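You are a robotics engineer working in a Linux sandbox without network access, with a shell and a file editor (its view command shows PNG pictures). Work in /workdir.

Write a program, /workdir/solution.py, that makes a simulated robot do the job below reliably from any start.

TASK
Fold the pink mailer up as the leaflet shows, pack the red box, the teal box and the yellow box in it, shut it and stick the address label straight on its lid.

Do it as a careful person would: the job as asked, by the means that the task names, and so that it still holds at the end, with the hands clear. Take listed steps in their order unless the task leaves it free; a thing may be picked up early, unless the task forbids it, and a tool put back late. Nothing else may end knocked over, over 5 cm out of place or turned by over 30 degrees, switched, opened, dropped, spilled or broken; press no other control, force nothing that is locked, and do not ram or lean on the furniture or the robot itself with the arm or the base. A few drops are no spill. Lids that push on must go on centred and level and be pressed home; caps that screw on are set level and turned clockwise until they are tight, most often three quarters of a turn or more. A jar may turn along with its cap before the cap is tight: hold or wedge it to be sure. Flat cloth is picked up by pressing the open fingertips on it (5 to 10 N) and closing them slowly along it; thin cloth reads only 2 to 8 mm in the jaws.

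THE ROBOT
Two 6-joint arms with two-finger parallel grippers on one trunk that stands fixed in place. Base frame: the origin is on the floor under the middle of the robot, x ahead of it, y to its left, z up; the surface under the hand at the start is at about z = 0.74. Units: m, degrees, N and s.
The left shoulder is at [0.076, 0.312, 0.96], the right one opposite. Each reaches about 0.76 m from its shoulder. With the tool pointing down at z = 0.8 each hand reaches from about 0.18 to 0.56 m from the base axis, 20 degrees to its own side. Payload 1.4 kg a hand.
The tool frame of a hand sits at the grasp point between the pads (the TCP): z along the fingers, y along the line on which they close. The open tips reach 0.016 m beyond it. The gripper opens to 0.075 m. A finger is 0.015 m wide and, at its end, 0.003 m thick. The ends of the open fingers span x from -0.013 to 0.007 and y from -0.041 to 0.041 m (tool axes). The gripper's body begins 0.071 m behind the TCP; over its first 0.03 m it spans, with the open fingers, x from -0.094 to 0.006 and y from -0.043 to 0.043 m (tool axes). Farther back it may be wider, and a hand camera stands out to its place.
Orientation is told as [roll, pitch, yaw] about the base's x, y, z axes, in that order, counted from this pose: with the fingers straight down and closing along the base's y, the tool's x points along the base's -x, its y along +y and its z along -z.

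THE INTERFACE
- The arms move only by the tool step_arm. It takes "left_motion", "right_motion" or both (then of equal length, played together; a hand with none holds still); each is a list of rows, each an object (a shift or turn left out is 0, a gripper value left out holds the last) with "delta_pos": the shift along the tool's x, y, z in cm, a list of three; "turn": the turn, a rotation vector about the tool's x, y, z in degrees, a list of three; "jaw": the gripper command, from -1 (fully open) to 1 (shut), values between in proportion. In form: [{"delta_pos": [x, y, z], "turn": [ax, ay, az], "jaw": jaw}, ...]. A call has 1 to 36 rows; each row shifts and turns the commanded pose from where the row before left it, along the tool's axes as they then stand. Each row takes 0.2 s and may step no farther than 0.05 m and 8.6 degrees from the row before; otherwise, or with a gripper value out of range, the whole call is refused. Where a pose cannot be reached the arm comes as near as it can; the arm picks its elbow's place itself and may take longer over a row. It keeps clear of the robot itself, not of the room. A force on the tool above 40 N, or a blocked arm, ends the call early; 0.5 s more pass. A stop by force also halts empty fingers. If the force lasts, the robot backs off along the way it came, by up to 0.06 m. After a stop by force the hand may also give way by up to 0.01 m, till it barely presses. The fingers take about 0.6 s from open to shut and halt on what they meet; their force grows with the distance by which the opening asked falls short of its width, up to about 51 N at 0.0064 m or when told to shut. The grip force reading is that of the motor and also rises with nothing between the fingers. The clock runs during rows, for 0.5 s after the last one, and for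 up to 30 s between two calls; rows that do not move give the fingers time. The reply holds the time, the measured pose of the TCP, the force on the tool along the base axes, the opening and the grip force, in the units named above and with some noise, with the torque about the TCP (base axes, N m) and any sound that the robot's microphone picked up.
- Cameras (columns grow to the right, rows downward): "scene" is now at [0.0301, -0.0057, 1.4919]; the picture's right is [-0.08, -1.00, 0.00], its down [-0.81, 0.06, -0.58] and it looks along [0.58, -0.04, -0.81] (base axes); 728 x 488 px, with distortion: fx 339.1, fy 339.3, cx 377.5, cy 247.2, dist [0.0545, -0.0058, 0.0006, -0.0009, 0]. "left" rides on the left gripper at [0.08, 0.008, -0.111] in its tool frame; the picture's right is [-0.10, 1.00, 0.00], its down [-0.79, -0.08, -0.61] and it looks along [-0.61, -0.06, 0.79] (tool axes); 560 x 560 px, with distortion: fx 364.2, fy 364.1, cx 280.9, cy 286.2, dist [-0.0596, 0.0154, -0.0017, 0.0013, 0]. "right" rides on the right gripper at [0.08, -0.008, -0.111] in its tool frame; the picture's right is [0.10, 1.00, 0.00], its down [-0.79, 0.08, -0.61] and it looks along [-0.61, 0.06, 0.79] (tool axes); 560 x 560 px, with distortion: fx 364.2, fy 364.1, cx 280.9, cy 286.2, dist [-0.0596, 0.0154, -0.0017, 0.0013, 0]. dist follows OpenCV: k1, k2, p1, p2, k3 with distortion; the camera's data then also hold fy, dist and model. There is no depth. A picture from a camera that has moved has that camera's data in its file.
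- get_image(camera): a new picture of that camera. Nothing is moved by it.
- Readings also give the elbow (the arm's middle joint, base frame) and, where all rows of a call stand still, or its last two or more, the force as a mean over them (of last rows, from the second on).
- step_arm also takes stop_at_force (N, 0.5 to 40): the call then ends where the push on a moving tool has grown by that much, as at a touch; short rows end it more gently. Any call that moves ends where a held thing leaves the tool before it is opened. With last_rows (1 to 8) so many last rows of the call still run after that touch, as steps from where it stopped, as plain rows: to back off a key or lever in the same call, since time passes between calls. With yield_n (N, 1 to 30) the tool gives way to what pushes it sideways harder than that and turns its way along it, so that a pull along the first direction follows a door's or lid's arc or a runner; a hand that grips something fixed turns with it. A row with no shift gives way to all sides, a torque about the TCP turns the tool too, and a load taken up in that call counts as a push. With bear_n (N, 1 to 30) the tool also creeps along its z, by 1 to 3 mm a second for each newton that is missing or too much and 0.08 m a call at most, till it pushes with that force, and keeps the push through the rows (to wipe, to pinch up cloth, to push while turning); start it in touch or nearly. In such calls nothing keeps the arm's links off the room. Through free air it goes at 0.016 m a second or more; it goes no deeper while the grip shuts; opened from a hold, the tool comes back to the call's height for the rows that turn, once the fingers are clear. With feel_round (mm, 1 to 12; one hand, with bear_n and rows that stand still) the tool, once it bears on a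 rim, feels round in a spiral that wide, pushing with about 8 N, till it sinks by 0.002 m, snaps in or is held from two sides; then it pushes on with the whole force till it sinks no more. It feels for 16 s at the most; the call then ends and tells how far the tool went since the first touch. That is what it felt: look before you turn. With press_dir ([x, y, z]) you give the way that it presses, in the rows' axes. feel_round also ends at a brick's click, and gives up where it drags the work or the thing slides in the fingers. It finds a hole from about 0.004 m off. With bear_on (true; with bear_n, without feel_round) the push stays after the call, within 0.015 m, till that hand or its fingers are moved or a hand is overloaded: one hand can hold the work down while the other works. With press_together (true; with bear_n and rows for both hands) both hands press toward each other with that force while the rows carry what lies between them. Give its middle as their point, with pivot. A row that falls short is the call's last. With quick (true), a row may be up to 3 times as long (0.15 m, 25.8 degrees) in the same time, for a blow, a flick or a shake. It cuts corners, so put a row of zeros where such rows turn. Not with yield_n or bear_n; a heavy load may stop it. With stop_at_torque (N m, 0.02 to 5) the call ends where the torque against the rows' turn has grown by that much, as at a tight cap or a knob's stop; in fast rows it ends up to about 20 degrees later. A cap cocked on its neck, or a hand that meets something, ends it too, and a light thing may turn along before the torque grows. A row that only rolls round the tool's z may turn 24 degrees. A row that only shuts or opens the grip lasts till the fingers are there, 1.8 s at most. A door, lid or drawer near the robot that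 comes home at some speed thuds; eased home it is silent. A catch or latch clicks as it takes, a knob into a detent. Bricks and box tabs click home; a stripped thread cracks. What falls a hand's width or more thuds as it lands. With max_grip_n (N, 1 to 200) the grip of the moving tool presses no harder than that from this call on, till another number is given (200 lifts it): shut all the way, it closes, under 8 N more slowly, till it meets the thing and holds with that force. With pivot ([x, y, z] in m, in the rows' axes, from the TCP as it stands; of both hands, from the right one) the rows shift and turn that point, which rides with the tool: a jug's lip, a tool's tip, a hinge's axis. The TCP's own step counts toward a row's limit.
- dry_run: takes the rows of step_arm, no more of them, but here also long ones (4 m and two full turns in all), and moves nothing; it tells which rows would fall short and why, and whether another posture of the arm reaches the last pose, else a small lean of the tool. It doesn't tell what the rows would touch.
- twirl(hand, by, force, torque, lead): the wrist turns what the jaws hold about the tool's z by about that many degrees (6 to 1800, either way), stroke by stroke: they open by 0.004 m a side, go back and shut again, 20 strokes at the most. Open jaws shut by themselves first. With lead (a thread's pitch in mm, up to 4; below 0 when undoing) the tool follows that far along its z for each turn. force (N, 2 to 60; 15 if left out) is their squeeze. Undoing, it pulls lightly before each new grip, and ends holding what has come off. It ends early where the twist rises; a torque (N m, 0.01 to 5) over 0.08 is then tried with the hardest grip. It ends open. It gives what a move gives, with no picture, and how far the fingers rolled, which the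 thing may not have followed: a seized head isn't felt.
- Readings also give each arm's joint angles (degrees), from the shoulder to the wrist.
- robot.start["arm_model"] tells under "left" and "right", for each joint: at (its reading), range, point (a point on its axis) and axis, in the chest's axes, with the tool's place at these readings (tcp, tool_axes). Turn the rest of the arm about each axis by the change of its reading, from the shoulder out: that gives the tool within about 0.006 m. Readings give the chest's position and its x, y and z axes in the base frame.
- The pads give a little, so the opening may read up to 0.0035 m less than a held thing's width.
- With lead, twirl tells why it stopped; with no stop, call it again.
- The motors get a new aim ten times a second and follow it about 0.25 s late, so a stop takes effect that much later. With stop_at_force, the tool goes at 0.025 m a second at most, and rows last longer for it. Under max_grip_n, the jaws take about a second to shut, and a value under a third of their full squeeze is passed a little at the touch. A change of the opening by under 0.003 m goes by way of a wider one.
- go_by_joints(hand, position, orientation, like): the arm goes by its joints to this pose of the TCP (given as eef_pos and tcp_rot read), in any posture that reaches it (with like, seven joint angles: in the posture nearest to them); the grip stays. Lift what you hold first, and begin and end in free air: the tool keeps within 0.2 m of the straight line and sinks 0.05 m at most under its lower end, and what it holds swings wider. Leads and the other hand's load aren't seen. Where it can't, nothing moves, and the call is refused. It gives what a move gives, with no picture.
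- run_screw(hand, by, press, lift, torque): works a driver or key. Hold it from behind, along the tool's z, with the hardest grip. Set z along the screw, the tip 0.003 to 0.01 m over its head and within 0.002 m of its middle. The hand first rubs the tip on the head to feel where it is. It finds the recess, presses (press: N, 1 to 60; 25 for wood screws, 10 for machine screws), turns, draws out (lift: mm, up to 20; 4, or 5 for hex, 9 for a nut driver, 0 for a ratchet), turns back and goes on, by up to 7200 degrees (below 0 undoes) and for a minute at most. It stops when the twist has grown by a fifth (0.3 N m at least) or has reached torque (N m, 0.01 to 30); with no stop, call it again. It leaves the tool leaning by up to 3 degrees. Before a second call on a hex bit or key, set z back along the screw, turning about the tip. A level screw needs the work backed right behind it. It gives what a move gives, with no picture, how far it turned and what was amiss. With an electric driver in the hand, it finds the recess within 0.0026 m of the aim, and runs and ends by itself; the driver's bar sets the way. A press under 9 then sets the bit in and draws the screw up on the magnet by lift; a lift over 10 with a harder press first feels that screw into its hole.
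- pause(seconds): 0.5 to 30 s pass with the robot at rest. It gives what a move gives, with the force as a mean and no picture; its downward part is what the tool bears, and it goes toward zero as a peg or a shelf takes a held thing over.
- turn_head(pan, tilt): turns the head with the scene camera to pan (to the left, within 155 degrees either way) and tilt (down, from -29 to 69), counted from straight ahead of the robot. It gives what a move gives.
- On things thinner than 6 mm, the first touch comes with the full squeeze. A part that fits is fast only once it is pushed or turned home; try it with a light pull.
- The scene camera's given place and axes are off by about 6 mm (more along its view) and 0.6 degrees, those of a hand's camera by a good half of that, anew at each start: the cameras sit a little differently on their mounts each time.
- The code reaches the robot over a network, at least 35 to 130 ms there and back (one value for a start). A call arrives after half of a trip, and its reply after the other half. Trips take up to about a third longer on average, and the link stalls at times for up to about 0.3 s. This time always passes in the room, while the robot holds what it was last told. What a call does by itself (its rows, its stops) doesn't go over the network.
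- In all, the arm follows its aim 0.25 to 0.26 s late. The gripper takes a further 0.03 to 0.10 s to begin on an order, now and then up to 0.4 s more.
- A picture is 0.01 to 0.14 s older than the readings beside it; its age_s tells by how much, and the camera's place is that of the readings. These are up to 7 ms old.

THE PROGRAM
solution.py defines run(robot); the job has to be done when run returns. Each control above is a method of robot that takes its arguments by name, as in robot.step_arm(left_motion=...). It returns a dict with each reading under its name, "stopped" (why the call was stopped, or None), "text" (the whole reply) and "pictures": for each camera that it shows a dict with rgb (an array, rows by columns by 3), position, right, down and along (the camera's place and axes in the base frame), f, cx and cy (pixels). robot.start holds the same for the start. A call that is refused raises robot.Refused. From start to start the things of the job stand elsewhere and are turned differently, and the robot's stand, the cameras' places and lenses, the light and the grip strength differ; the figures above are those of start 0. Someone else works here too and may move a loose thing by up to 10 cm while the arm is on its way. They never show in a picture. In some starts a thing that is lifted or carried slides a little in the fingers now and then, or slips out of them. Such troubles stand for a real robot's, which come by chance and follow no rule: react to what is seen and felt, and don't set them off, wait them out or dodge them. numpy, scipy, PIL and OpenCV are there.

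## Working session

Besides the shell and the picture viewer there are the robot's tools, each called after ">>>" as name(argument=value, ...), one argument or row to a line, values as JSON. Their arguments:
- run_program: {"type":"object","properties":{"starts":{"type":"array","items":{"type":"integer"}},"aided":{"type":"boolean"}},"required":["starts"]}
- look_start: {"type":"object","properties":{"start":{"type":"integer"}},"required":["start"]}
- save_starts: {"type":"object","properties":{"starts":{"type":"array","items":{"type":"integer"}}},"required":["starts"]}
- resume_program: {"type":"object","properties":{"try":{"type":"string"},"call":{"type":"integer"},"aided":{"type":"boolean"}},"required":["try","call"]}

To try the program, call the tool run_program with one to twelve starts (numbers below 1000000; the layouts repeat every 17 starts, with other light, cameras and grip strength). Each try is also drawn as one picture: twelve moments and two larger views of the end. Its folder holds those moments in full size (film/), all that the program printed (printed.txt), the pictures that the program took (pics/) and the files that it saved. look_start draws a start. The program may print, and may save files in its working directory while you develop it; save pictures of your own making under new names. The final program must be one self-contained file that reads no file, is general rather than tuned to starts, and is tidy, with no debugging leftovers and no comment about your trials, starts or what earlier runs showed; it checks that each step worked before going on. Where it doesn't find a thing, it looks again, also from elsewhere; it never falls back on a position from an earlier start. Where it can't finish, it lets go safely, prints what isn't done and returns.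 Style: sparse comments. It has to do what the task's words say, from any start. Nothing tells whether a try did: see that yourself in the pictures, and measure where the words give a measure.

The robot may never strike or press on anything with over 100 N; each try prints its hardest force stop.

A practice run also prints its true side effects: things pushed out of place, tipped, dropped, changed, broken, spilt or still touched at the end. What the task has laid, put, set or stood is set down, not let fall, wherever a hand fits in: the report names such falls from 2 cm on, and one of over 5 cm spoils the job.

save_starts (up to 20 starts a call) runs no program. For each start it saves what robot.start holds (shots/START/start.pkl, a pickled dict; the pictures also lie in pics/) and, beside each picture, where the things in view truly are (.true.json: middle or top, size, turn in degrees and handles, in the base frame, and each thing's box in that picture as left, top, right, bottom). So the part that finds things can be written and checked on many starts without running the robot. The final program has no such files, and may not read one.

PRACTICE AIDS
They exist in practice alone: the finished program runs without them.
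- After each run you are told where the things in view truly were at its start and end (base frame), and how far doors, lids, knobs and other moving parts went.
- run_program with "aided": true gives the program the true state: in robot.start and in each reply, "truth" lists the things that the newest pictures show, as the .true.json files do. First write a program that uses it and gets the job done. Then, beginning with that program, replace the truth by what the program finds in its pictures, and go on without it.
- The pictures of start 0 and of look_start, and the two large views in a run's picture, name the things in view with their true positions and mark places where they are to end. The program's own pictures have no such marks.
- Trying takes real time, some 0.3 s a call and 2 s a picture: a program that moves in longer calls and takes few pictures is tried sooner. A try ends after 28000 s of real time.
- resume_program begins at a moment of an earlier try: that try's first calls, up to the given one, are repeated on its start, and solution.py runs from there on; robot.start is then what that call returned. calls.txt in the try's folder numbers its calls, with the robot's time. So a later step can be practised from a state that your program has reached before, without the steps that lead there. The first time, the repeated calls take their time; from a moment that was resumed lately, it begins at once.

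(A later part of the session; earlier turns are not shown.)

```bash
cd /workdir && cat src/f_plan.py src/g_move.py
```

```text
class Table:
    """What stands round the mailer: the table's near edge, and the distance to low, middling and tall things."""

    def __init__(self, near, things):
        self.near = near
        things = [*things, (0.125, GRID[..., 0] < 0.17)]
        self.maps = [(height, cv2.distanceTransform((~mask).astype(np.uint8), cv2.DIST_L2, 5) * CELL) for height, mask in things]

    def clearance(self, P, skip=0):
        i, j = (np.clip((P[..., k] - GRID[0, 0, k]) / CELL + 0.5, 0, GRID.shape[k] - 1).astype(int) for k in (0, 1))
        z = P[..., 2] - TABLE
        return np.min([np.maximum(away[i, j], z - height) for height, away in self.maps[skip:]], 0)


def morph(mask, how, size):
    return cv2.morphologyEx(mask.astype(np.uint8), how, np.ones((size, size), np.uint8)) > 0


def survey(view, state):
    """Coloured things are low, dark ones middling (the label juts out from one), and printed ones at the back tall."""
    uv = view.project(GRID)
    mailer = morph(view.fill(outlines(state)), cv2.MORPH_DILATE, 13).astype(np.uint8)
    seen = view.open_at(uv) & (view.sample(mailer, uv) == 0)
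    colour = cv2.GaussianBlur(view.sample(view.log, uv), (0, 0), 0.7) - table_colour(view)
    r, g, b = np.moveaxis(colour, -1, 0)
    x = GRID[..., 0]
    strip = (x[:, 0] > 0.15) & (x[:, 0] < 0.33), abs(GRID[0, :, 1] + 0.1) < 0.3
    step = np.where(seen[2:] & seen[:-2], g[2:] - g[:-2], 0)[strip[0][1:-1]][:, strip[1]]
    edges = np.flatnonzero((step > 0.15).mean(1) > 0.2)
    near = x[strip[0], 0][edges.max()] if len(edges) else 0.19
    seen &= x > near + 0.012
    low = morph(seen & ((np.ptp(colour, axis=-1) > 0.24) | (r + b - 2 * g > 0.13) & (g < -0.5)), cv2.MORPH_OPEN, 3)
    low = morph(low, cv2.MORPH_CLOSE, 7)
    dark = morph(seen & (g < -0.62) & ~low, cv2.MORPH_OPEN, 5)
    lines = view.sample(cv2.morphologyEx(view.log[..., 1], cv2.MORPH_BLACKHAT, np.ones((5, 5), np.uint8)), uv) > 0.07
    lines = morph(lines & seen & (x > 0.6) & ~morph(low | dark, cv2.MORPH_DILATE, 9), cv2.MORPH_CLOSE, 15)
    return Table(near, [(0.04, low), (0.08, dark | np.roll(dark, -6, 0)), (0.3, morph(morph(lines, cv2.MORPH_OPEN, 3), cv2.MORPH_DILATE, 7))])


PLACES = corners(np.arange(0.29, 0.48, 0.015), np.arange(-0.32, 0.13, 0.02), np.arange(-120, 121, 10))


def place_of(state):
    return np.array([state['x'], state['y'], state['a']])


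def spread(P, places):
    """Points of the mailer's frame at each of the places (x, y, a)."""
    Q = Rot.from_euler('z', places[:, 2:], degrees=True).as_matrix()
    return P @ Q.transpose(0, 2, 1) + (places * [1, 1, 0])[:, None], Q


def standing(rig, places):
    """The mm to spare round the mailer at these places."""
    P = spread(rim({**rig.mailer, **HOME})[0][::3], places)[0]
    base = spread(corners((-0.056, 0.056), (-0.09, 0.09), (0,)), places)[0]
    return np.minimum(rig.table.clearance(P).min(1), base[..., 0].min(1) - rig.table.near + 0.01) * 1000


def leeway(rig, arm, tips, axes, skip=0):
    """The margin of poses of a hand to the arm's limits, the robot's trunk and the things on the table; 10 is ample."""
    margin = arm.room(tips, axes)
    ok = margin > 0
    C, tips = balls(arm.side, tips[ok], axes[ok]), tips[ok]
    ledge = np.where(tips[:, 2] < TABLE + 0.003, tips[:, 0] - rig.table.near - 0.02, 1)
    free = np.min([(rig.table.clearance(C, skip) - RADII).min(-1), off_trunk(C) - 0.012, ledge], 0)
    margin[ok] = np.minimum(margin[ok], 700 * free)
    return margin


class Way:
    """A path for one hand. Along its first `alone` points the other hand is not near."""

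    def __init__(self, frame, points, alone=0):
        self.frame, self.points, self.arm, self.alone = frame, points, frame.arm, alone
        self.tips, self.axes = [], []
        for p, R, *_ in frame.path(points, HOME):
            self.tips.append(p)
            self.axes.append(self.axes[-1] if R is None else R)
        self.tips, self.axes = np.array(self.tips), np.array(self.axes)
        self.wrists = (self.tips - self.axes @ (WRIST + TIP))[alone:]

    def poses(self, places, which=slice(None)):
        tips, Q = spread(self.tips[which], places)
        return tips, Q[:, None] @ self.axes[which]

    def margin(self, places, skip=0):
        margin = self.arm.room(*self.poses(places)).min(1)
        ok = margin > 0
        if ok.any():
            margin[ok] = leeway(self.frame.rig, self.arm, *self.poses(places[ok]), skip).min(1)
        return margin


FACES = [ConvexHull(P).equations for P in hand_parts(0)]


def spares(way):
    """Whether a hand that grips the front wall at the way's second point keeps off the rest of the mailer."""
    state = {**way.frame.rig.mailer, **HOME, 'front': 90}
    names = [name for name in NAMES[2:] if 'front' not in name or state[name] > 20]
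    P = (surface(state, names) - way.tips[1]) @ way.axes[1] + TIP
    return min((P @ faces[:, :3].T + faces[:, 3]).max(1).min() for faces in FACES) > 0.005


def grasps(m, hands, places, after=lambda point: []):
    """For each hand, the way to the first of the places (v, z) on the front wall where it fits."""
    top = -58 - 30 * np.cos(np.radians(m.rig.mailer['front']))
    options = [[Way(m, [(top, v, 100, hand, 0.05), (-58, v, z, hand), *after((-58, v, z, hand))]) for v, z in places] for hand in hands]
    return [way for ways in options for way in islice(filter(spares, ways), 1)]


def margins(job, places):
    """job: ways for the working hand, then (if any) for the holding hand. Gives the margin of each pair at each place."""
    work = np.array([way.margin(places) for way in job[0]]).T[:, :, None]
    if len(job) == 1:
        return work
    score = np.minimum(work, np.array([way.margin(places) for way in job[1]]).T[:, None])
    left = unit(90 - places[:, 2])
    for (i, a), (j, b) in product(enumerate(job[0]), enumerate(job[1])):
        apart = a.wrists[:, None] - b.wrists
        crossed = (left @ apart.reshape(-1, 3).T * a.arm.side).min(1) + 0.05
        score[:, i, j] = np.minimum(score[:, i, j], crossed * 500) if a.arm is not b.arm else -99
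        ok = score[:, i, j] > 0
        if ok.any():
            nearest = np.unravel_index(np.argsort(norm(apart), None)[:8:2], apart.shape[:2])
            A, B = (balls(way.arm.side, *way.poses(places[ok], k + way.alone)) for way, k in zip((a, b), nearest))
            score[ok, i, j] = np.minimum(score[ok, i, j], (between(A, B, -3).min(1) - 0.015) * 800)
    return score


def slide(rig, goal, count=24):
    """Places from here to the goal, the middle of the mailer's bounds moving along the clearest of some arcs."""
    start, t = place_of(rig.mailer), np.linspace(0, 1, count + 1)[:, None]
    a = start[2] + wrap(goal[2] - start[2]) * t
    turned = spread(rim({**rig.mailer, **HOME})[0], np.c_[0 * t, 0 * t, a])[0]
    middle = (turned.max(1) + turned.min(1))[:, :2] / 2
    line = (start[:2] + middle[0]) * (1 - t) + (goal[:2] + middle[-1]) * t - middle
    arcs = [np.c_[line + 4 * t * (1 - t) * bow, a] for bow in sorted(product((-0.03, 0, 0.03), repeat=2), key=norm)]
    spare = [np.minimum(standing(rig, path)[2:], 12).min() for path in arcs]
    return arcs[np.argmax(spare)], max(spare)


def best_place(rig, jobs):
    """A place that suits the first job and, as far as may be, those after it, and that is easy to get to."""
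    places = PLACES[standing(rig, PLACES) > 8]
    if not len(places):
        raise Trouble('there is no room to work on the mailer')
    margin = margins(jobs[0], places).max((1, 2))
    ok = margin >= min(margin.max() - 2, 4)
    places, score = places[ok], np.interp(margin[ok], [0, 7, 14], [0, 16, 22])
    for job in jobs[1:]:
        score = score + 0.5 * np.clip(margins(job, places).max((1, 2)), 0, 10)
    off = places - place_of(rig.mailer)
    score = score + 0.1 * np.minimum(standing(rig, places), 25) - 20 * norm(off[:, :2]) - abs(wrap(off[:, 2])) / 15 + rig.whim(len(score))
    ranked = np.argsort(-score)
    ranked = np.union1d(ranked[:6], ranked[np.unique(places[ranked, 2], return_index=True)[1]])
    return places[max(ranked, key=lambda k: score[k] + 1.5 * min(slide(rig, places[k])[1], 7))]


def route(rig, arm, goal, R, width):
    """The shortest of some paths for the tip that keeps the hand clear of the mailer, the things and the other hand."""
    other = rig.other(arm)
    arm.point = other.point = TIP
    start, R0 = arm.aim()
    card, by = cKDTree(surface(rig.mailer)), turn_of(R0.T @ R)
    rolls = solve(arm.side, np.array([start, goal]), np.array([R0, R]))[0][:, 5]
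    if abs(by[2] + arm.side * (rolls[1] - rolls[0])) > 180:
        by = by * (1 - 360 / norm(by))
    radii = RADII + np.r_[np.zeros(len(RADII) - 3), width / 2, width / 2, max(width / 2, arm.load + 0.005)]
    others = balls(other.side, *other.aim())
    middle = np.array([rig.mailer['x'], rig.mailer['y'], TABLE])
    up = lambda p, z: np.array([*p[:2], max(p[2], TABLE + z)])
    vias = [[]] + [[up(start, z), up(goal, z)] for z in (0.09, 0.15, 0.2, 0.27)]
    for via in (middle + r * unit(a) + z * Z for a in range(0, 360, 30) for r, z in ((0.14, 0.12), (0.23, 0.15))):
        vias += [[via], [up(start, 0.11), via, up(goal, 0.11)]]
    best = (np.inf,)
    for via in vias:
        points = np.array([start, *via, goal])
        s = np.r_[0, np.cumsum(norm(np.diff(points, axis=0)) + 1e-4)]
        if s[-1] > best[0]:
            continue
        t = np.linspace(0, s[-1], 30)
        tips = np.array([np.interp(t, s, p) for p in points.T]).T
        axes = R0 @ Rot.from_rotvec(t[:, None] / s[-1] * by, degrees=True).as_matrix()
        C = balls(arm.side, tips, axes)
        free = (np.min([card.query(C)[0], rig.table.clearance(C), C[..., 2] - TABLE], 0) - radii).min(1)
        free = np.min([free, between(C, others) - 0.015, off_trunk(C)], 0)
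        need = np.minimum(0.025, np.minimum(free[0] + 0.25 * t, free[-1] + 0.25 * t[::-1]))
        cost = s[-1] + 40 * (need - free).max() + 0.05 * max(0, 3 - arm.room(tips, axes)[1:-1].min())
        if cost < best[0]:
            best = (cost, points, s, (need - free).max())
    _, points, s, lack = best
    if lack > 0.01: note('!! route', arm.name, lack * 1000)
    stops = np.union1d(s[1:], [s[-1] / 2] if norm(by) > 150 else [])
    return [(np.array([np.interp(k, s, p) for p in points.T]), R0 @ turn(by, k / s[-1])) for k in stops]


def travel(rig, goals):
    """goals: arm -> (place of the tip, axes, opening), the last two None if they stay."""
    paths = {}
    for arm, (p, R, opening, *_) in goals.items():
        opening = arm.opening if opening is None else opening
        first, *rest = route(rig, arm, p, arm.aim()[1] if R is None else R, max(opening, arm.width))
        paths[arm] = [(*first, opening, 0 * Z), *rest]
    rig.move(paths, speed=0.2, spin=38, free=True)


def park(rig, *arms):
    homes = {rig.left: (np.array([0.23, 0.33, 0.96]), tool(0), None), rig.right: (np.array([0.2, -0.47, 0.96]), tool(-25), None)}
    goals = {arm: homes[arm] for arm in arms if norm(arm.aim()[0] - homes[arm][0]) > 0.02}
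    if goals:
        travel(rig, goals)


def withdraw(rig):
    """Lets go of the card and draws both hands back from where they are."""
    for arm in rig.arms:
        p, R = arm.pose()
        loose = (p, R, None if arm.load else min(arm.width + 0.012, OPEN), 0 * Z)
        if p[2] < TABLE + 0.2:
            with suppress(Stop):
                rig.move({arm: [loose, loose, loose, (p - 0.04 * R @ Z + 0.04 * Z,)]}, speed=0.06, free=True, max_grip_n=200)
    for arm in rig.arms * 2:
        with suppress(Stop):
            park(rig, arm)


FREE = (0, 0, 0)


def estimate(view, state, loose, shapes):
    """The best fit to a scene picture of any of the shapes, near the mailer's last place or else farther off."""
    votes, fits = pinkness(view), []
    for wide in (False, True):
        for k, shape in enumerate(shapes or [{}]):
            free = {**dict.fromkeys(loose, 3), **dict.fromkeys(shape, 7)}
            guess = {**state, **shape}
            if wide:
                guess = locate(view, guess, guess['a'] + np.arange(-60, 61, 5), 0.2)
            for _ in range(2):
                fit = Fit(view, unfold(view, guess, free), {**FLAT, **free}, (0.0005, 0.05), (10, 6, 4, 4))
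                guess = {**guess, **{k: fit.state[k] for k in FLAT}}
                fits.append((votes[view.fill(outlines(fit.state)) > 0].sum() * fit.share ** 0.25 * (0.99 if k else 1), fit))
        best = max(fits, key=lambda f: f[0])[1]
        if best.share > 0.88:
            break
    return best


def look(rig, arm=None, shapes=()):
    """Updates the mailer's place and its loose creases; tells whether the picture agreed."""
    view = rig.view(arm)
    if arm:
        fits = [Fit(view, {**rig.mailer, **shape}, {**FLAT, **dict.fromkeys(rig.loose, 3), **dict.fromkeys(shape, 7)}, (0.001, 0.2)) for shape in shapes or [{}]]
        fit = max(fits, key=lambda fit: fit.share * fit.count ** 0.5)
    else:
        fit = estimate(view, rig.mailer, rig.loose, shapes)
    note('   look', rig.nview, arm.name[0] if arm else 's', np.array([(fit.state[k] - rig.mailer[k]) * (1000 if k in 'xy' else 1) for k in 'xya']), *[f'{short(k)}{fit.state.get(k, 0):.0f}' for k in sorted(fit.keys[3:])], fit.count, fit.share, '|', mtruth(), angles() if shapes else '')
    if fit.share < 0.7 or fit.count < (25 if arm else 80):
        return False
    rig.mailer = fit.state
    return view


def check(rig, arm=None):
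    """A last look, with the hand's camera or else the head's: is the mailer still where the hands are heading?"""
    before = rig.mailer
    for camera in (arm, None) if arm else (None,):
        rig.mailer = before
        seen = look(rig, camera)
        off = place_of(rig.mailer) - place_of(before)
        near = norm(off[:2]) < 0.015 and abs(wrap(off[2])) < 8
        if seen and near:
            return
    if not near:
        raise Trouble('the mailer has moved')


def overlook(rig):
    park(rig, *rig.arms)
    view = look(rig, None, rig.shapes) or look(rig, None, rig.shapes)
    if not view:
        raise Trouble('the mailer is out of sight or out of shape')
    rig.table, rig.shapes = survey(view, rig.mailer), ()


def reaching(arm, tip):
    """A hand that leans towards its shoulder as far as it must to get there."""
    out = tip - shoulder(arm.side)
    lean = -unit(bearing(out)) * np.interp(norm(out[:2]), [0.3, 0.42, 0.5, 0.58, 0.65], [0, 8, 18, 33, 48])
    return tool(np.clip(bearing(out), -25, 25), *lean[:2])


LID = 62.5
ON_BLANK = np.vstack([corners((-25, 25), (-175, -122, -60, 0, 60, 122, 175), (0,)), corners((87, 145, 195), (-50, 0, 50), (0,))]) / 1000
ON_LID = corners((-36, 0, 38), (-69, 69), (LID,)) / 1000


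def drag(rig, path, spots):
    """Slides the mailer under two fingertips, as far along the path as one hold reaches."""
    if any(arm.load for arm in rig.arms):
        raise Trouble('no hand is free to slide the mailer')
    P = spread(spots + TABLE * Z, path)[0]
    R = [np.array([[reaching(arm, p) for p in row] for row in P]) for arm in rig.arms]
    far = [norm((P - shoulder(arm.side))[..., :2]) for arm in rig.arms]
    ok = [(leeway(rig, arm, P, axes) > 6) & (r < 0.56) for arm, axes, r in zip(rig.arms, R, far)]
    A, B = (balls(arm.side, P, axes) for arm, axes in zip(rig.arms, R))
    span = norm(spots[:, None] - spots)
    clear = (between(A[:, :, None], B[:, None]) > 0.04) & (A[:, :, None, 4, 1] - B[:, None, :, 4, 1] > 0.1)
    good = np.cumprod(ok[0][:, :, None] & ok[1][:, None] & clear & (span > 0.135), axis=0)
    strain = (good * (np.maximum(far[0] - 0.44, 0)[:, :, None] + np.maximum(far[1] - 0.44, 0)[:, None])).max(0)
    pair = np.unravel_index(np.argmax(good.sum(0) * span - 5 * strain), span.shape)
    n = good[:, pair[0], pair[1]].sum()
    note('drag', spots[pair[0]] * 1000, spots[pair[1]] * 1000, n)
    if n < 2:
        raise Trouble('the hands cannot slide the mailer')
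    tracks = {arm: (P[:n, i], axes[:n, i]) for arm, axes, i in zip(rig.arms, R, pair)}
    travel(rig, {arm: (p[0] + 0.08 * Z, axes[0], SHUT) for arm, (p, axes) in tracks.items()})
    rig.move({arm: [(p[0] + 0.012 * Z,)] for arm, (p, axes) in tracks.items()}, free=True)
    rig.move({arm: [(p[0],), (None, None, None, -6 * Z)] for arm, (p, axes) in tracks.items()}, speed=0.05)
    every = int(np.clip(0.015 / max(norm(np.diff(p, axis=0)).max() for p, axes in tracks.values()), 1, n - 1))
    paths = {}
    for arm, (p, axes) in tracks.items():
        way = np.gradient(p, axis=0)
        push = 3 * way / (norm(way)[:, None] + 1e-6) - 6 * Z
        paths[arm] = [(None, None, None, push[0])] + [(p[k], axes[k], None, push[k]) for k in (*range(every, n - 1, every), n - 1)]
    rig.move(paths, speed=0.2, tag='dragged')
    rig.move({arm: [(None, None, None, -2 * Z), (arm.pose()[0] + 0.07 * Z, None, None, 0 * Z)] for arm in rig.arms})
    rig.mailer.update(zip('xya', path[n * 2 // 3]))


def clamp(m, point):
    """Shuts the fingers on card."""
    m.go((*point[:3], None, SHUT), wait=3, tag='clamp')
    if not 0.0006 < m.arm.width < 0.006:
        raise Trouble('the fingers missed the card')


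def take(hold):
    m, (above, low) = hold.frame, hold.points[:2]
    m.reach(above)
    check(m.rig, m.arm)
    m.go((*above[:2], 60), (*above[:2], low[2]), speed=0.08, free=True)
    clamp(m, low)


def let_go(hold):
    above, low = hold.points[:2]
    hold.frame.go((*low, 0.04, FREE), low, low, above)


PLACES_ON_FRONT = [(-55, 32), (-45, 32), (-45, 40), (-35, 32), (-35, 40), (-22, 32), (-22, 41)]


def carry(rig, path):
    """Grips the standing front wall and leads the mailer along the path, as far as one grip reaches."""
    hands = [(heading, 0, lean) for heading in (90, -90) for lean in (-25, -10, 0, 15, 30)]
    ways = [way for arm in rig.arms if not arm.load for flip in (1, -1) for way in grasps(Frame(rig, arm, flip=flip), hands, PLACES_ON_FRONT[1:])]
    spare = np.minimum.accumulate(np.array([way.margin(path) for way in ways]), axis=1)
    counts = (spare > 4).sum(1)
    k = np.argmax([n + min(row[n - 1], 15) / 20 - abs(way.points[0][3][2]) / 200 for n, row, way in zip(counts, spare, ways)] + rig.whim(len(ways)) / 10)
    hold, n = ways[k], counts[k]
    note('carry', hold.arm.name, hold.frame.flip, hold.points[1], n)
    if n < 3:
        raise Trouble('no hand can take the mailer by its front wall')
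    take(hold)
    x, y, z, hand = hold.points[1]
    path = (path + np.linspace(place_of(rig.mailer) - path[0], 0, len(path)))[:n]
    poses = [hold.frame.path([(x, y, z + 2, hand)], dict(zip('xya', place)))[0] for place in path]
    every = max(1, int(1 / max(norm(poses[1][0] - poses[0][0]) / 0.025, abs(path[1, 2] - path[0, 2]) / 6, 0.1)))
    rig.move({hold.arm: poses[every:-1:every] + poses[-1:]}, tag='led')
    rig.mailer.update(zip('xya', path[-1]), front=max(rig.mailer['front'], 76))
    let_go(hold)


def covered(rig):
    return rig.mailer['back'] + rig.mailer['lid'] > 118


def arrange(rig, *jobs, least=7):
    """Brings the mailer to where the first job can be done, and gives the best ways of doing it."""
    goal = None
    for attempt in range(7):
        here = place_of(rig.mailer)
        score = margins(jobs[0], here[None])[0]
        there = goal is not None and norm(goal[:2] - here[:2]) < 0.012 and abs(wrap(goal[2] - here[2])) < 4
        if score.max() > max(least + min(rig.tries, 2) - attempt, 0) or there and score.max() > 0:
            best = np.unravel_index(np.argmax(np.minimum(score, 15) + score / 100 + rig.whim(*score.shape)), score.shape)
            note('   ways', *best, score[best])
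            return [ways[k] for ways, k in zip(jobs[0], best)]
        goal = best_place(rig, jobs)
        note('goal', goal * [1000, 1000, 1], score.max(), margins(jobs[0], goal[None]).max(), slide(rig, goal)[1])
        if rig.mailer['front'] > 42 and not covered(rig):
            carry(rig, slide(rig, goal)[0])
        else:
            drag(rig, slide(rig, goal)[0], ON_LID if covered(rig) else ON_BLANK)
        overlook(rig)
    raise Trouble('the mailer could not be brought within reach')
```

```bash
cd /workdir && cat src/i_side.py src/k_shut.py
```

```text
def pushing(points, force):
    """Adds a push along the way to each of the points."""
    way = np.gradient([p[:3] for p in points], axis=0)
    return [(*p, None, None)[:5] + (tuple(force * d / norm(d)),) for p, d in zip(points, way)]


def rolled(point, deg):
    """A point of the mailer when that is rolled onto the far edge of its base."""
    x, y, z, hand, *rest = point
    return (*(turn(X, deg) @ [x, y + 91, z] - 91 * Y), (hand[0], hand[1], hand[2] - deg), *rest)


def inner_finger(x, y, z, hand, opening):
    return (*([x, y, z] + tool(*hand) @ Y * opening * 500), hand, opening)


ROLL = 20
UPRIGHT = (27, 89, 32, (0, -40, 10))
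BACK_EAR = [(108, 148, 70, (0, 0, 40)), (95, 126, 16), (67, 130, 22, (0, -15, 40)), (42, 127, 32, (0, -25, 40)), (25, 110, 30, (15, -30, 40)),
            (19, 86, 23, (30, -30, 40)), (24, 66, 15, (45, -30, 40)), (38, 54, 7, (60, -30, 30))]
FRONT_EAR = [(-116, 112, 85, (0, 0, 20)), (-114, 112, 36), (-78, 122, 36), (-52, 122, 36, (0, -10, 20)), (-29, 110, 34),
             (-20, 93, 34, (0, -15, 20)), (-21, 74, 34), (-35, 57, 34, (10, -10, 10))]
SIDE = [(inner_finger(-16, y, z, (0, -18, lean), opening), roll) for y, z, lean, opening, roll in (
    (245, 20, 40, 0, ROLL), (240, -28, 40, 0, ROLL), (205, -28, 40, 0, ROLL), (202, 3, 40, 0, ROLL), (190, 32, 40, 0, ROLL), (157, 73, 40, 0, ROLL),
    (118, 94, 30, 0.02, ROLL / 2), (70, 92, 20, 0.07, 0), (52, 66, 18, 0.07, 0), (56, 47, 14, 0.055, 0), (63, 30, 6, 0.036, 0), (71, 8, 0, 0.026, 0))]


def side_job(rig, side, points, roll=0):
    frames = [Frame(rig, arm, flip=side) for arm in rig.arms]
    hands = [(heading, 0, lean) for heading in (90, -90) for lean in (-20, -5, 8)]
    return [[Way(m, points) for m in frames],
            [way for m in frames for way in grasps(m, hands, PLACES_ON_FRONT, lambda point: [rolled(point, roll)])]]


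def ears_job(rig, side):
    return side_job(rig, side, BACK_EAR + FRONT_EAR)


def wall_job(rig, side):
    return side_job(rig, side, [rolled(*p) for p in SIDE] + [UPRIGHT], ROLL)


def straighten(m):
    """Pulls the back wall upright by its ear."""
    state = m.rig.mailer
    low = spot(state, SIDES[m.flip] + 'back ear', 88, 118 * m.flip) * [1, m.flip, 1]
    hand = (0, 50 - state['back'], 10)
    m.reach((*low - tool(*hand) @ Z * 65, hand, 0.04))
    m.go(low, speed=0.08, free=True)
    clamp(m, low)
    m.go((*UPRIGHT, None, (0, 0, -1)), speed=0.04, spin=15, tag='upright')
    m.go((*UPRIGHT, 0.04, FREE), UPRIGHT, UPRIGHT, UPRIGHT[:3] - tool(*UPRIGHT[3]) @ Z * 70, tag='off')
    state['back'] = 88


def ears(rig, side):
    work, hold = arrange(rig, ears_job(rig, side), wall_job(rig, side))
    m, name = work.frame, SIDES[side]
    take(hold)
    m.reach((*BACK_EAR[0], SHUT))
    check(rig, m.arm)
    rig.expect(*[{name + 'back ear': back, name + 'front ear': front} for back, front in product((78, 0), repeat=2)])
    m.go(BACK_EAR[1], speed=0.08, free=True)
    m.go(*pushing(BACK_EAR[2:], 1), speed=0.08, tag='ear')
    m.go(*[(x, y, 9, hand, None, FREE) for x, y, _, hand in BACK_EAR[-2:3:-1]], (28, 122, 12), (15, 150, 85), speed=0.08, tag='back')
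    m.go(FRONT_EAR[0], free=True)
    m.go(FRONT_EAR[1], speed=0.08, free=True)
    m.go(*pushing(FRONT_EAR[2:], 1), speed=0.08, tag='ear')
    m.go((*FRONT_EAR[-2], None, None, FREE), (*FRONT_EAR[-3], None), (-28, 118, 36), (-28, 125, 100), speed=0.08, tag='back')
    let_go(hold)


def squeeze(m):
    for opening in (0.013, 0.008, SHUT, 0.008):
        m.go((-16, 88, 9, None, opening, FREE), wait=2, tag='sq')
    m.go((-16, 88, 9, None, 0.025), (-16, 88, 9), (-16, 88, 85), tag='off')


def seat(rig, side):
    """Presses on the top of a double wall till both its tabs have clicked."""
    rig.fix({SIDES[side] + part: 90 for part in ('outer', 'top', 'inner', 'back ear', 'front ear')} | {'front': 87})
    m = arrange(rig, [[Way(Frame(rig, arm, flip=side), [(0, 87, 85, (heading, -8, 0), SHUT), (0, 87, 63)]) for arm in rig.arms for heading in (-60, 0, 60)]])[0]
    m, above, before = m.frame, m.points[0], rig.clicks
    m.reach(above)
    check(rig, m.arm)
    m.go((0, 87, 68), speed=0.05, free=True)
    for force in (10, 16, 22):
        m.go((0, 87, 63, None, None, (0, 0, -force)), speed=0.04, wait=1, tag='top')
        if rig.clicks >= before + 2:
            break
    note('   clicks', rig.clicks - before)
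    m.go((0, 87, 64, None, None, FREE), (-10, 87, 100))
    rig.done.add(('seated', side))


def side_wall(rig, side):
    work, hold = arrange(rig, wall_job(rig, side))
    m, name, held = work.frame, SIDES[side], hold.points[1]
    rig.done.discard(('seated', side))
    take(hold)
    if rig.mailer['back'] < 85:
        straighten(m)
    m.reach((*work.points[0][:2], 160, *work.points[0][3:]))
    check(rig, m.arm)
    rig.expect(*[{name + part: deg for part, deg in zip(('outer', 'top', 'inner'), shape)} for shape in ((90, 90, 90), (55, 42, 42), (5, 0, 0))])
    hold.frame.go(rolled(held, ROLL), speed=0.05, spin=20, tag='rolled')
    m.go(*work.points[:2], free=True)
    for p, (_, roll) in zip(pushing(work.points[2:-1], 0.5), SIDE[2:]):
        rig.move({m.arm: m.path([p]), hold.arm: hold.frame.path([rolled(held, roll)])}, speed=0.08, tag='side' if p[2] < 50 else None)
    squeeze(m)
    let_go(hold)


def at_lid(v, r, n, opening, slope=93):
    """A hand that straddles the open lid from the side, its front finger n mm before the lid."""
    Q = turn(Y, 90 - slope)
    return (*[58, 0, 62] + Q @ [opening * 500 - n, v, r], Q @ tool(-90, 0, 55), opening)


WING = [(165, 75, -20, 0.03), (120, 60, -15, 0.03), (118, 60, 15, 0.05), (106, 60, 36, 0.06), (88, 60, 44, 0.052), (68, 60, 40, 0.043), (55, 60, 30, 0.033)]


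def wing_job(rig, side):
    slope = min(93, rig.mailer['back'] + rig.mailer['lid'])
    return side_job(rig, side, [at_lid(*p, slope) for p in WING[:2]] + [at_lid(*p) for p in WING[2:]])


def wing(rig, side):
    """Pushes a wing over and squeezes it flat on the lid, from where it springs back to a right angle."""
    work, hold = arrange(rig, wing_job(rig, side), wing_job(rig, -side))
    m, name = work.frame, SIDES[side] + 'wing'
    take(hold)
    m.reach(work.points[0])
    check(rig, m.arm)
    rig.expect({name: 85, 'lid': 92 - rig.mailer['back']}, {name: 45}, {name: 0})
    m.go(work.points[1], speed=0.08, free=True)
    for p in pushing(work.points[2:], 0.7):
        m.go(p, speed=0.06, tag='wing')
    m.go((*at_lid(55, 60, 0, SHUT), FREE), speed=0.06, wait=3, tag='flat')
    m.go(at_lid(55, 60, 30, 0.06), at_lid(120, 65, 35, 0.07), at_lid(175, 80, 35, 0.07), speed=0.06, tag='off')
    let_go(hold)


def on_lid(open_by, r, flap=0, d=0):
    """A point r mm along the lid and d mm on along its flap."""
    x, _, z = arc(r, open_by) + arc(d, open_by - flap)
    return 55 - x, 0, 63 + z


def fork(tilt, back=0, push=FREE):
    """One fingertip behind the back wall, the other above the lid, which is then about 12 degrees less open than the tilt."""
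    x, _, z = arc(37.5, tilt)
    return 58 + back - x, 0, 45 + z, (-90, tilt, 0), OPEN, push


def cam(x, z, ahead=0, nod=40):
    """Both open fingers, the edges on their heel's side upright."""
    return x, 0, z, (0, 0, 0, nod), 0.07, (ahead, 0, 0)


LOWER = [(115, 0, 205, (-90, 50, 0), SHUT)] + [(*on_lid(deg, r), (-90, lean, 0)) for deg, r, lean in (
    (97, 150, 50), (85, 150, 50), (71, 150, 48), (57, 140, 42), (45, 115, 35), (33, 95, 28), (20, 85, 20), (6, 85, 15))]
CREASE = [cam(-125, 125), cam(-100, 100), cam(-98, 62), cam(-94, 43, 0.7), cam(-79, 30, 2), cam(-104, 27)]
EDGE = [(cam(x, z, ahead), tilt) for x, z, ahead, tilt in ((-125, 58, 0, 25), (-110, 58, 0.7, 26), (-96, 58, 2, 34), (-72, 63, 2.8, 46), (-50, 72, 3, 51))]
CLOSED = {'back': 90.5, 'lid': 90.5, 'flap': 88, 'Lwing': 90, 'Rwing': 90}


def shut_job(rig):
    return [ways(rig, [(0, 0, 0)], CREASE + [p for p, _ in EDGE])[::2], ways(rig, [(0, 0, 0)], LOWER + [fork(60, 20), fork(30)], alone=len(LOWER))]


def shut(rig):
    if not covered(rig):
        with suppress(Trouble):
            arrange(rig, label_job(rig), shut_job(rig))
    work, hold = arrange(rig, shut_job(rig), label_job(rig))
    m, back = work.frame, hold.frame
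    back.reach(LOWER[0])
    check(rig, back.arm)
    back.go(LOWER[1], speed=0.08, free=True)
    back.go(*LOWER[2:], speed=0.08, tag='lower')
    back.go(LOWER[-3], (20, 0, 160, (-90, 45, 0)), free=True, tag='off')
    rig.mailer.update(lid=133 - rig.mailer['back'])
    rig.loose.update(['lid', 'flap'])
    m.reach(CREASE[0])
    look(rig, m.arm)
    back.go(fork(60, 20), free=True)
    look(rig, back.arm)
    back.go(fork(56, 2), fork(40), fork(25, 0, (0, 0, -1)), speed=0.06, tag='fork')
    for p in CREASE[1:]:
        m.go(p, speed=0.08, tag='crease')
    m.go(cam(-125, 35), EDGE[0][0], free=True, tag='away')
    for p, tilt in EDGE[1:]:
        rig.move({m.arm: m.path([p]), back.arm: back.path([fork(tilt, 0, (-p[5][0], 0, -0.5))])}, speed=0.06, tag='edge')
        note('      back', back.tip(), back.local(back.arm.aim()[0]))
    rig.view(m.arm)
    for tilt, force in ((40, 2), (30, 3), (30, 5), (30, 7), (30, 9)):
        back.go(fork(tilt, 0, (-1.5, 0, -force)), speed=0.06, tag='down')
        p, R = back.arm.pose()
        height = max(back.local(p + R @ Y * s * OPEN / 2)[2] for s in (1, -1))
        note('      front', m.tip(), height)
        if height < 91:
            break
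    rig.view(m.arm)
    rig.move({m.arm: m.path([cam(-95, 78)]), back.arm: back.path([fork(28, 2, (0, 0, -2))])}, speed=0.06, tag='out')
    back.go(fork(14, 3, (0, 0, -6)), speed=0.06, tag='home')
    back.go(fork(20, 5), (40, 0, 130), speed=0.06, tag='off')
    rig.fix({**CLOSED, 'lid': 48, 'flap': 58})
    m.go(CREASE[0], free=True)
    if look(rig, m.arm, [{'lid': CLOSED['lid'], 'flap': CLOSED['flap']}, {'lid': 70, 'flap': 70}, {'lid': 48, 'flap': 58}]) and rig.mailer['lid'] > 84:
        rig.fix(CLOSED)
        rig.done.add('shut')
```

```bash
cd /workdir && sed -n 14,75p runs/089_start5/log.txt | cut -c1-150 | grep -v "look" | head -60; echo ------; sed -n 16,36p runs/089_start1/log.txt | cut -c1-150
```

```text
squeeze  r c [-83 -45 -1] d [-6 -2 -3] w 61.9 F [-3 -1 22] | M425,-176,-20 
rolled   r c [-58 -45 0] d [3 -1 -2] w 52.6 F [0 -1 16] | M424,-175,-20 
rolled   r c [-58 -45 0] d [4 -1 -3] w 51.5 F [-2 -1 16] | M424,-175,-20 
rolled   r c [-58 -45 0] d [5 -1 -3] w 51.1 F [-2 -1 18] | M424,-175,-20 
== raise the front edge: call 59 t 79.3 view 27 M423,-175,-20  
-- raise the front edge 1
   ways 12 27 14.53
   ways 3 0 10.39
squeeze  r c [-83 -45 -1] d [-5 -1 -2] w 62.6 F [-2 0 22] | M422,-175,-20 
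rolled   r c [-57 -45 0] d [1 0 -2] w 56.9 F [0 -1 16] | M422,-175,-20 
rolled   r c [-57 -45 0] d [2 0 -2] w 54.4 F [-2 0 16] | M421,-174,-20 
rolled   r c [-57 -45 0] d [5 1 -3] w 50.4 F [-2 -1 15] | M421,-174,-20 
== raise the front edge: call 71 t 103.1 view 29 M421,-174,-20  
-- raise the front edge 2
   ways 12 27 16.92
   ways 3 0 11.01
squeeze  r c [-83 -45 -1] d [-3 -1 -3] w 67.7 F [-3 0 22] | M419,-174,-20 
squeeze  r c [-83 -45 -1] d [-3 -1 -3] w 67 F [-2 1 24] | M419,-174,-20 
rolled   r c [-52 -45 0] d [5 1 -3] w 51.8 F [0 -2 18] | M418,-173,-20 
rolled   r c [-52 -45 0] d [6 1 -3] w 51.5 F [-2 -1 14] | M418,-173,-20 
rolled   r c [-52 -45 0] d [7 2 -4] w 51.1 F [-1 -1 17] | M418,-173,-20 
== raise the front edge: call 84 t 128.0 view 31 M416,-173,-20  
-- raise the front edge 3
   ways 12 27 18.38
   ways 3 0 11.94
squeeze  r c [-83 -45 -1] d [-3 0 -3] w 66.6 F [-2 -1 22] | M415,-173,-20 
rolled   r c [-53 -45 0] d [0 0 -2] w 65.5 F [-2 -1 14] | M415,-173,-20 FW15
rolled   r c [-53 -45 0] d [6 1 -4] w 50.8 F [-1 -1 16] | M415,-172,-20 
rolled   r c [-53 -45 0] d [7 2 -5] w 50.4 F [-2 -1 17] | M415,-172,-20 
== raise the front edge: call 96 t 150.9 view 33 M414,-172,-20  
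-- raise the front edge 4
   ways 12 25 11.01
   ways 3 0 12.41
squeeze  r c [-83 -45 -1] d [-5 -1 -3] w 62.3 F [-2 0 22] | M413,-172,-21 
rolled   r c [-56 -45 0] d [2 1 -2] w 52.6 F [0 1 15] | M412,-171,-21 
rolled   r c [-56 -45 0] d [3 1 -3] w 51.8 F [-1 0 16] | M412,-171,-21 
rolled   r c [-56 -45 0] d [4 1 -3] w 51.5 F [-2 -1 18] | M412,-171,-21 
== raise the front edge: call 108 t 175.5 view 35 M412,-171,-21  
-- raise the front edge 5
   ways 12 25 10.76
   ways 3 0 12.95
squeeze  r c [-83 -45 -1] d [-4 -2 -3] w 64.1 F [-3 0 21] | M411,-171,-21 
rolled   r c [-55 -45 0] d [3 -1 -3] w 51.5 F [1 -1 14] | M410,-170,-21 
rolled   r c [-55 -45 0] d [5 0 -3] w 51.1 F [-2 -1 17] | M410,-170,-21 
rolled   r c [-55 -45 0] d [5 0 -4] w 50.8 F [-2 -2 17] | M410,-170,-21 
== raise the front edge: call 120 t 198.9 view 37 M409,-170,-21  
------
   ways 13 20 14.7
   ways 7 0 19.62
   look 27 r [1.3 2.4 0] 73 0.95 | M383,-131,-40 
squeeze  r c [-83 45 -1] d [-7 -1 -2] w 56.6 F [-2 -1 21] | M382,-129,-40 
rolled   r c [-62 45 0] d [1 0 -2] w 53.4 F [0 0 18] | M381,-129,-40 
rolled   r c [-62 45 0] d [2 0 -3] w 50.7 F [-2 -2 17] | M381,-128,-40 
rolled   r c [-62 45 0] d [3 0 -3] w 50.3 F [-1 -3 17] | M381,-128,-40 
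   look 28 s [-3.4 -1 -0.2] F0 294 1 | M381,-129,-40 
== raise the front edge: call 66 t 94.4 view 28 M381,-129,-40  
-- raise the front edge 1
   ways 13 20 11.9
   ways 7 0 20.34
   look 29 r [1.3 2.2 0.1] F0 73 0.95 | M381,-129,-40 
squeeze  r c [-83 45 -1] d [-5 -1 -2] w 60.8 F [-2 -2 21] | M380,-128,-40 
rolled   r c [-57 45 0] d [-1 0 -2] w 60.1 F [-1 -1 18] | M380,-128,-40 FW13
rolled   r c [-57 45 0] d [3 0 -4] w 51.1 F [0 -2 18] | M379,-127,-40 
rolled   r c [-57 45 0] d [3 0 -5] w 51.1 F [-1 -2 17] | M379,-127,-40 
   look 30 s [-3.5 0.1 0.1] F1 292 1 | M379,-127,-40 
== raise the front edge: call 78 t 119.4 view 30 M379,-127,-40  
-- raise the front edge 2
   ways 13 22 11.9
```

```bash
cd /workdir && for s in 0 2 3 4 6 7 8 10 13 15; do echo "--- $s"; grep -E "^-- raise|^squeeze|^rolled .* c \[.*\] .*|== raise" runs/089_start$s/log.txt | awk '/^-- raise/{p=1} /^== raise/{print; p=0} p' | cut -c1-120 | awk '{ if ($1=="--") printf "\n%s %s: ", $4,$6; else if ($1=="==") {printf " => "; for(i=11;i<=NF;i++) printf "%s ", $i} else {for(i=1;i<=NF;i++) if ($i=="w") printf "%s%s ", substr($1,1,1), $(i+1); if ($NF ~ /^(FW|TF)/) printf "(%s) ", $NF}}'; echo; done
```

```text
--- 0

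front : s63.7 r62.7 (FW14) r51.2 (FW6) r50.9 (FW6)  => 28 M466,-61,-35 
front 1: s58.6 (FW6) r58.6 (FW19) r58.6 (FW33) r58.2 (FW47)  => 31 M456,-58,-37 FW19 
tuck : s55 r54.4 (TF13) r54.1 (TF27) r53.8 (TF41)  => 37 M416,39,-71 FW75 LFE-5 RFE-5 
tuck 1: s54.1 (TF12) r53.4 (TF26) r53.1 (TF40) r52.2 (TF54)  => 41 M406,43,-70 FW75 LFE-5 RFE-5 
--- 2

front : s60.9 r59.5 (FW13) r52.2 r50.2  => 29 M447,31,-109 
front 1: s59 r54.9 r51.2 r50.8  => 32 M416,29,-111 
front 2: s65.6 r64.1 (FW14) r51 (FW7) r50.6 (FW7)  => 34 M416,30,-111 FW7 
front 3: s58.7 (FW7) r58.7 (FW20) r58.5 (FW34) r58.2 (FW48)  => 36 M416,35,-111 FW19 
tuck : s68.5 s50.6 (TF2) r50.6 (TF14) r47.1 r44.9  => 42 M402,101,-81 FW76 LFE-5 RFE-5 
tuck 1: s58.2 (TF6) r57 (TF19) r53.4 (TF33) r53.4 (TF47)  => 46 M400,98,-80 FW76 LFE-5 RFE-5 
--- 3

front : s69.7 s60.6 r60.1 (FW13) r52.5 (FW4) r51 (FW4)  => 29 M438,-282,101 FW5 
front 1: s68.4 (FW6) s60.1 (FW6) r59 (FW19) r58.8 (FW33) r58.5 (FW47)  => 32 M431,-284,100 FW19 
tuck : 
tuck 1: 
tuck 2: 
tuck 3: 
tuck 4: 
tuck 5: 
--- 4

front : s63 r51.5 r51.2 r50.8  => 29 M386,-41,27 
front 1: s66 r53.1 r51 r50.7  => 31 M382,-43,27 
front 2: s65.7 r64.7 (FW14) r51.3 (FW8) r50.9 (FW8)  => 33 M379,-44,27 
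front 3: s61.7 (FW8) r60.6 (FW21) r57.9 (FW35) r57.8 (FW49)  => 35 M375,-46,28 
tuck : 
tuck 1: 
--- 6

front : s58.8 r54.4 r51.5 r51.2  => 29 M367,-172,-33 
front 1: s60.5 r50.8 r50.7 r50.3  => 32 M372,-167,-36 
front 2: s60.9 r51 r50.7 r50.3  => 34 M370,-165,-36 
front 3: s57.5 r57.5 (FW13) r57.5 (FW27) r53.7 (FW8)  => 37 M400,-160,-37 
front 4: s58.1 (FW9) r58.1 (FW22) r58.1 (FW36) r57.6 (FW50)  => 39 M396,-157,-37 
tuck : s54.7 r54.6 (TF14) r46.6 (TF6) r44.9 (TF6)  => 45 M458,-68,-90 TF6 
tuck 1: s56.8 (TF6) r55.8 (TF20) r53.7 (TF34) r53 (TF48)  => 47 M458,-71,-90 TF21 
--- 7

front : s65.5 r52.6 r50.8 r50.4  => 28 M372,-235,-35 
front 1: s63.7 r53.6 r51.1 r50.8  => 30 M370,-233,-35 
front 2: s66.2 r63.7 (FW14) r50.8 r50.8  => 33 M373,-223,-39 
front 3: s64.8 r63.4 (FW14) r52.2 (FW6) r50.8 (FW6)  => 35 M372,-221,-39 
front 4: s66.2 (FW6) r65.2 (FW19) r58.7 (FW32) r58.3 (FW46)  => 37 M371,-221,-39 
tuck : s64.4 s53.6 r48.2 r45.7 r45.4  => 43 M414,-113,-90 RFE-2 
tuck 1: s67.7 s60.1 r59.8 (TF14) r55.1 (TF29) r49 (TF12)  => 45 M414,-115,-90 RFE-2 TF12 
tuck 2: s63.4 (TF12) s53.3 (TF12) r53.3 (TF25) r52.9 (TF39) r52.6 (TF53)  => 47 M414,-120,-90 TF24 
--- 8

front : s64.5 r63.3 (FW14) r52.1 (FW6) r50.3 (FW6)  => 28 M417,-169,29 FW6 
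front 1: s65.8 (FW6) r64.5 (FW20) r58.4 (FW32) r58.2 (FW45)  => 30 M411,-173,29 FW18 
tuck : s69.4 s64.4 r62.2 (TF15) r58.2 (TF30) r45.4 (TF10)  => 36 M407,-58,-69 FW66 TF10 
tuck 1: s62 (TF9) r53.8 (TF22) r53.2 (TF36) r53.1 (TF50)  => 46 M413,-55,-69 FW66 TF21 
--- 10

front : s62.2 r61.1 (FW13) r51.8 r51.4  => 27 M444,55,38 
front 1: s61.4 r59.9 (FW13) r54.8 (FW2) r51.1 (FW3)  => 29 M443,53,38 FW4 
front 2: s62.9 (FW4) r61.4 (FW17) r58.5 (FW31) r58.5 (FW45)  => 31 M442,53,37 FW17 
tuck : s66.2 s60.7 r47.7 r45.5 r45.1  => 43 M410,-53,69 
tuck 1: s55.9 r46.2 r45.9 r45.5  => 45 M411,-51,69 
tuck 2: s55.5 r46.2 r45.9 r45.5  => 47 M412,-50,69 
tuck 3: s57.7 r48.5 r46.2 r45.9  => 49 M414,-48,70 
tuck 4: s64.8 s53.6 r47 r45.9 r45.5  => 51 M415,-46,70 
tuck 5: s67 s52.5 r46.2 r45.9 r45.5  => 53 M416,-46,70 
--- 13

front : s68.4 s64.3 r63.8 (FW14) r52.8 (FW7) r50.9 (FW7)  => 28 M364,-237,39 FW7 
front 1: s67.4 (FW8) r59 (FW21) r58.3 (FW34) r57.8 (FW48)  => 30 M364,-237,39 FW19 
tuck : s60.5 r59.3 (TF15) r48.2 (TF6) r45.1 (TF6)  => 38 M401,-95,-89 FW72 TF6 
tuck 1: s55.7 (TF7) r54.5 (TF20) r53.3 (TF34) r53.3 (TF49)  => 40 M401,-98,-90 FW72 TF20 
--- 15

front : s62.8 r61.2 (FW14) r51.3 (FW4) r51.1 (FW4)  => 28 M397,-121,14 FW6 
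front 1: s60.5 (FW6) r59.3 (FW19) r58.2 (FW33) r58.2 (FW47)  => 30 M390,-124,14 FW17 
tuck : s64.9 s49.9 r49.9 (TF14) r49.9 (TF28) r46 (TF15)  => 37 M422,-58,-70 FW74 RFE-4 TF11 
tuck 1: s62.8 (TF11) s54.1 (TF12) r52 (TF26) r52 (TF39) r52 (TF53)  => 39 M422,-58,-70 FW73 RFE-4 TF23 
tuck 2: s61.9 (TF12) r61.2 (TF26) r52.7 (TF39) r52.2 (TF53)  => 46 M425,-78,-73 TF22 
```

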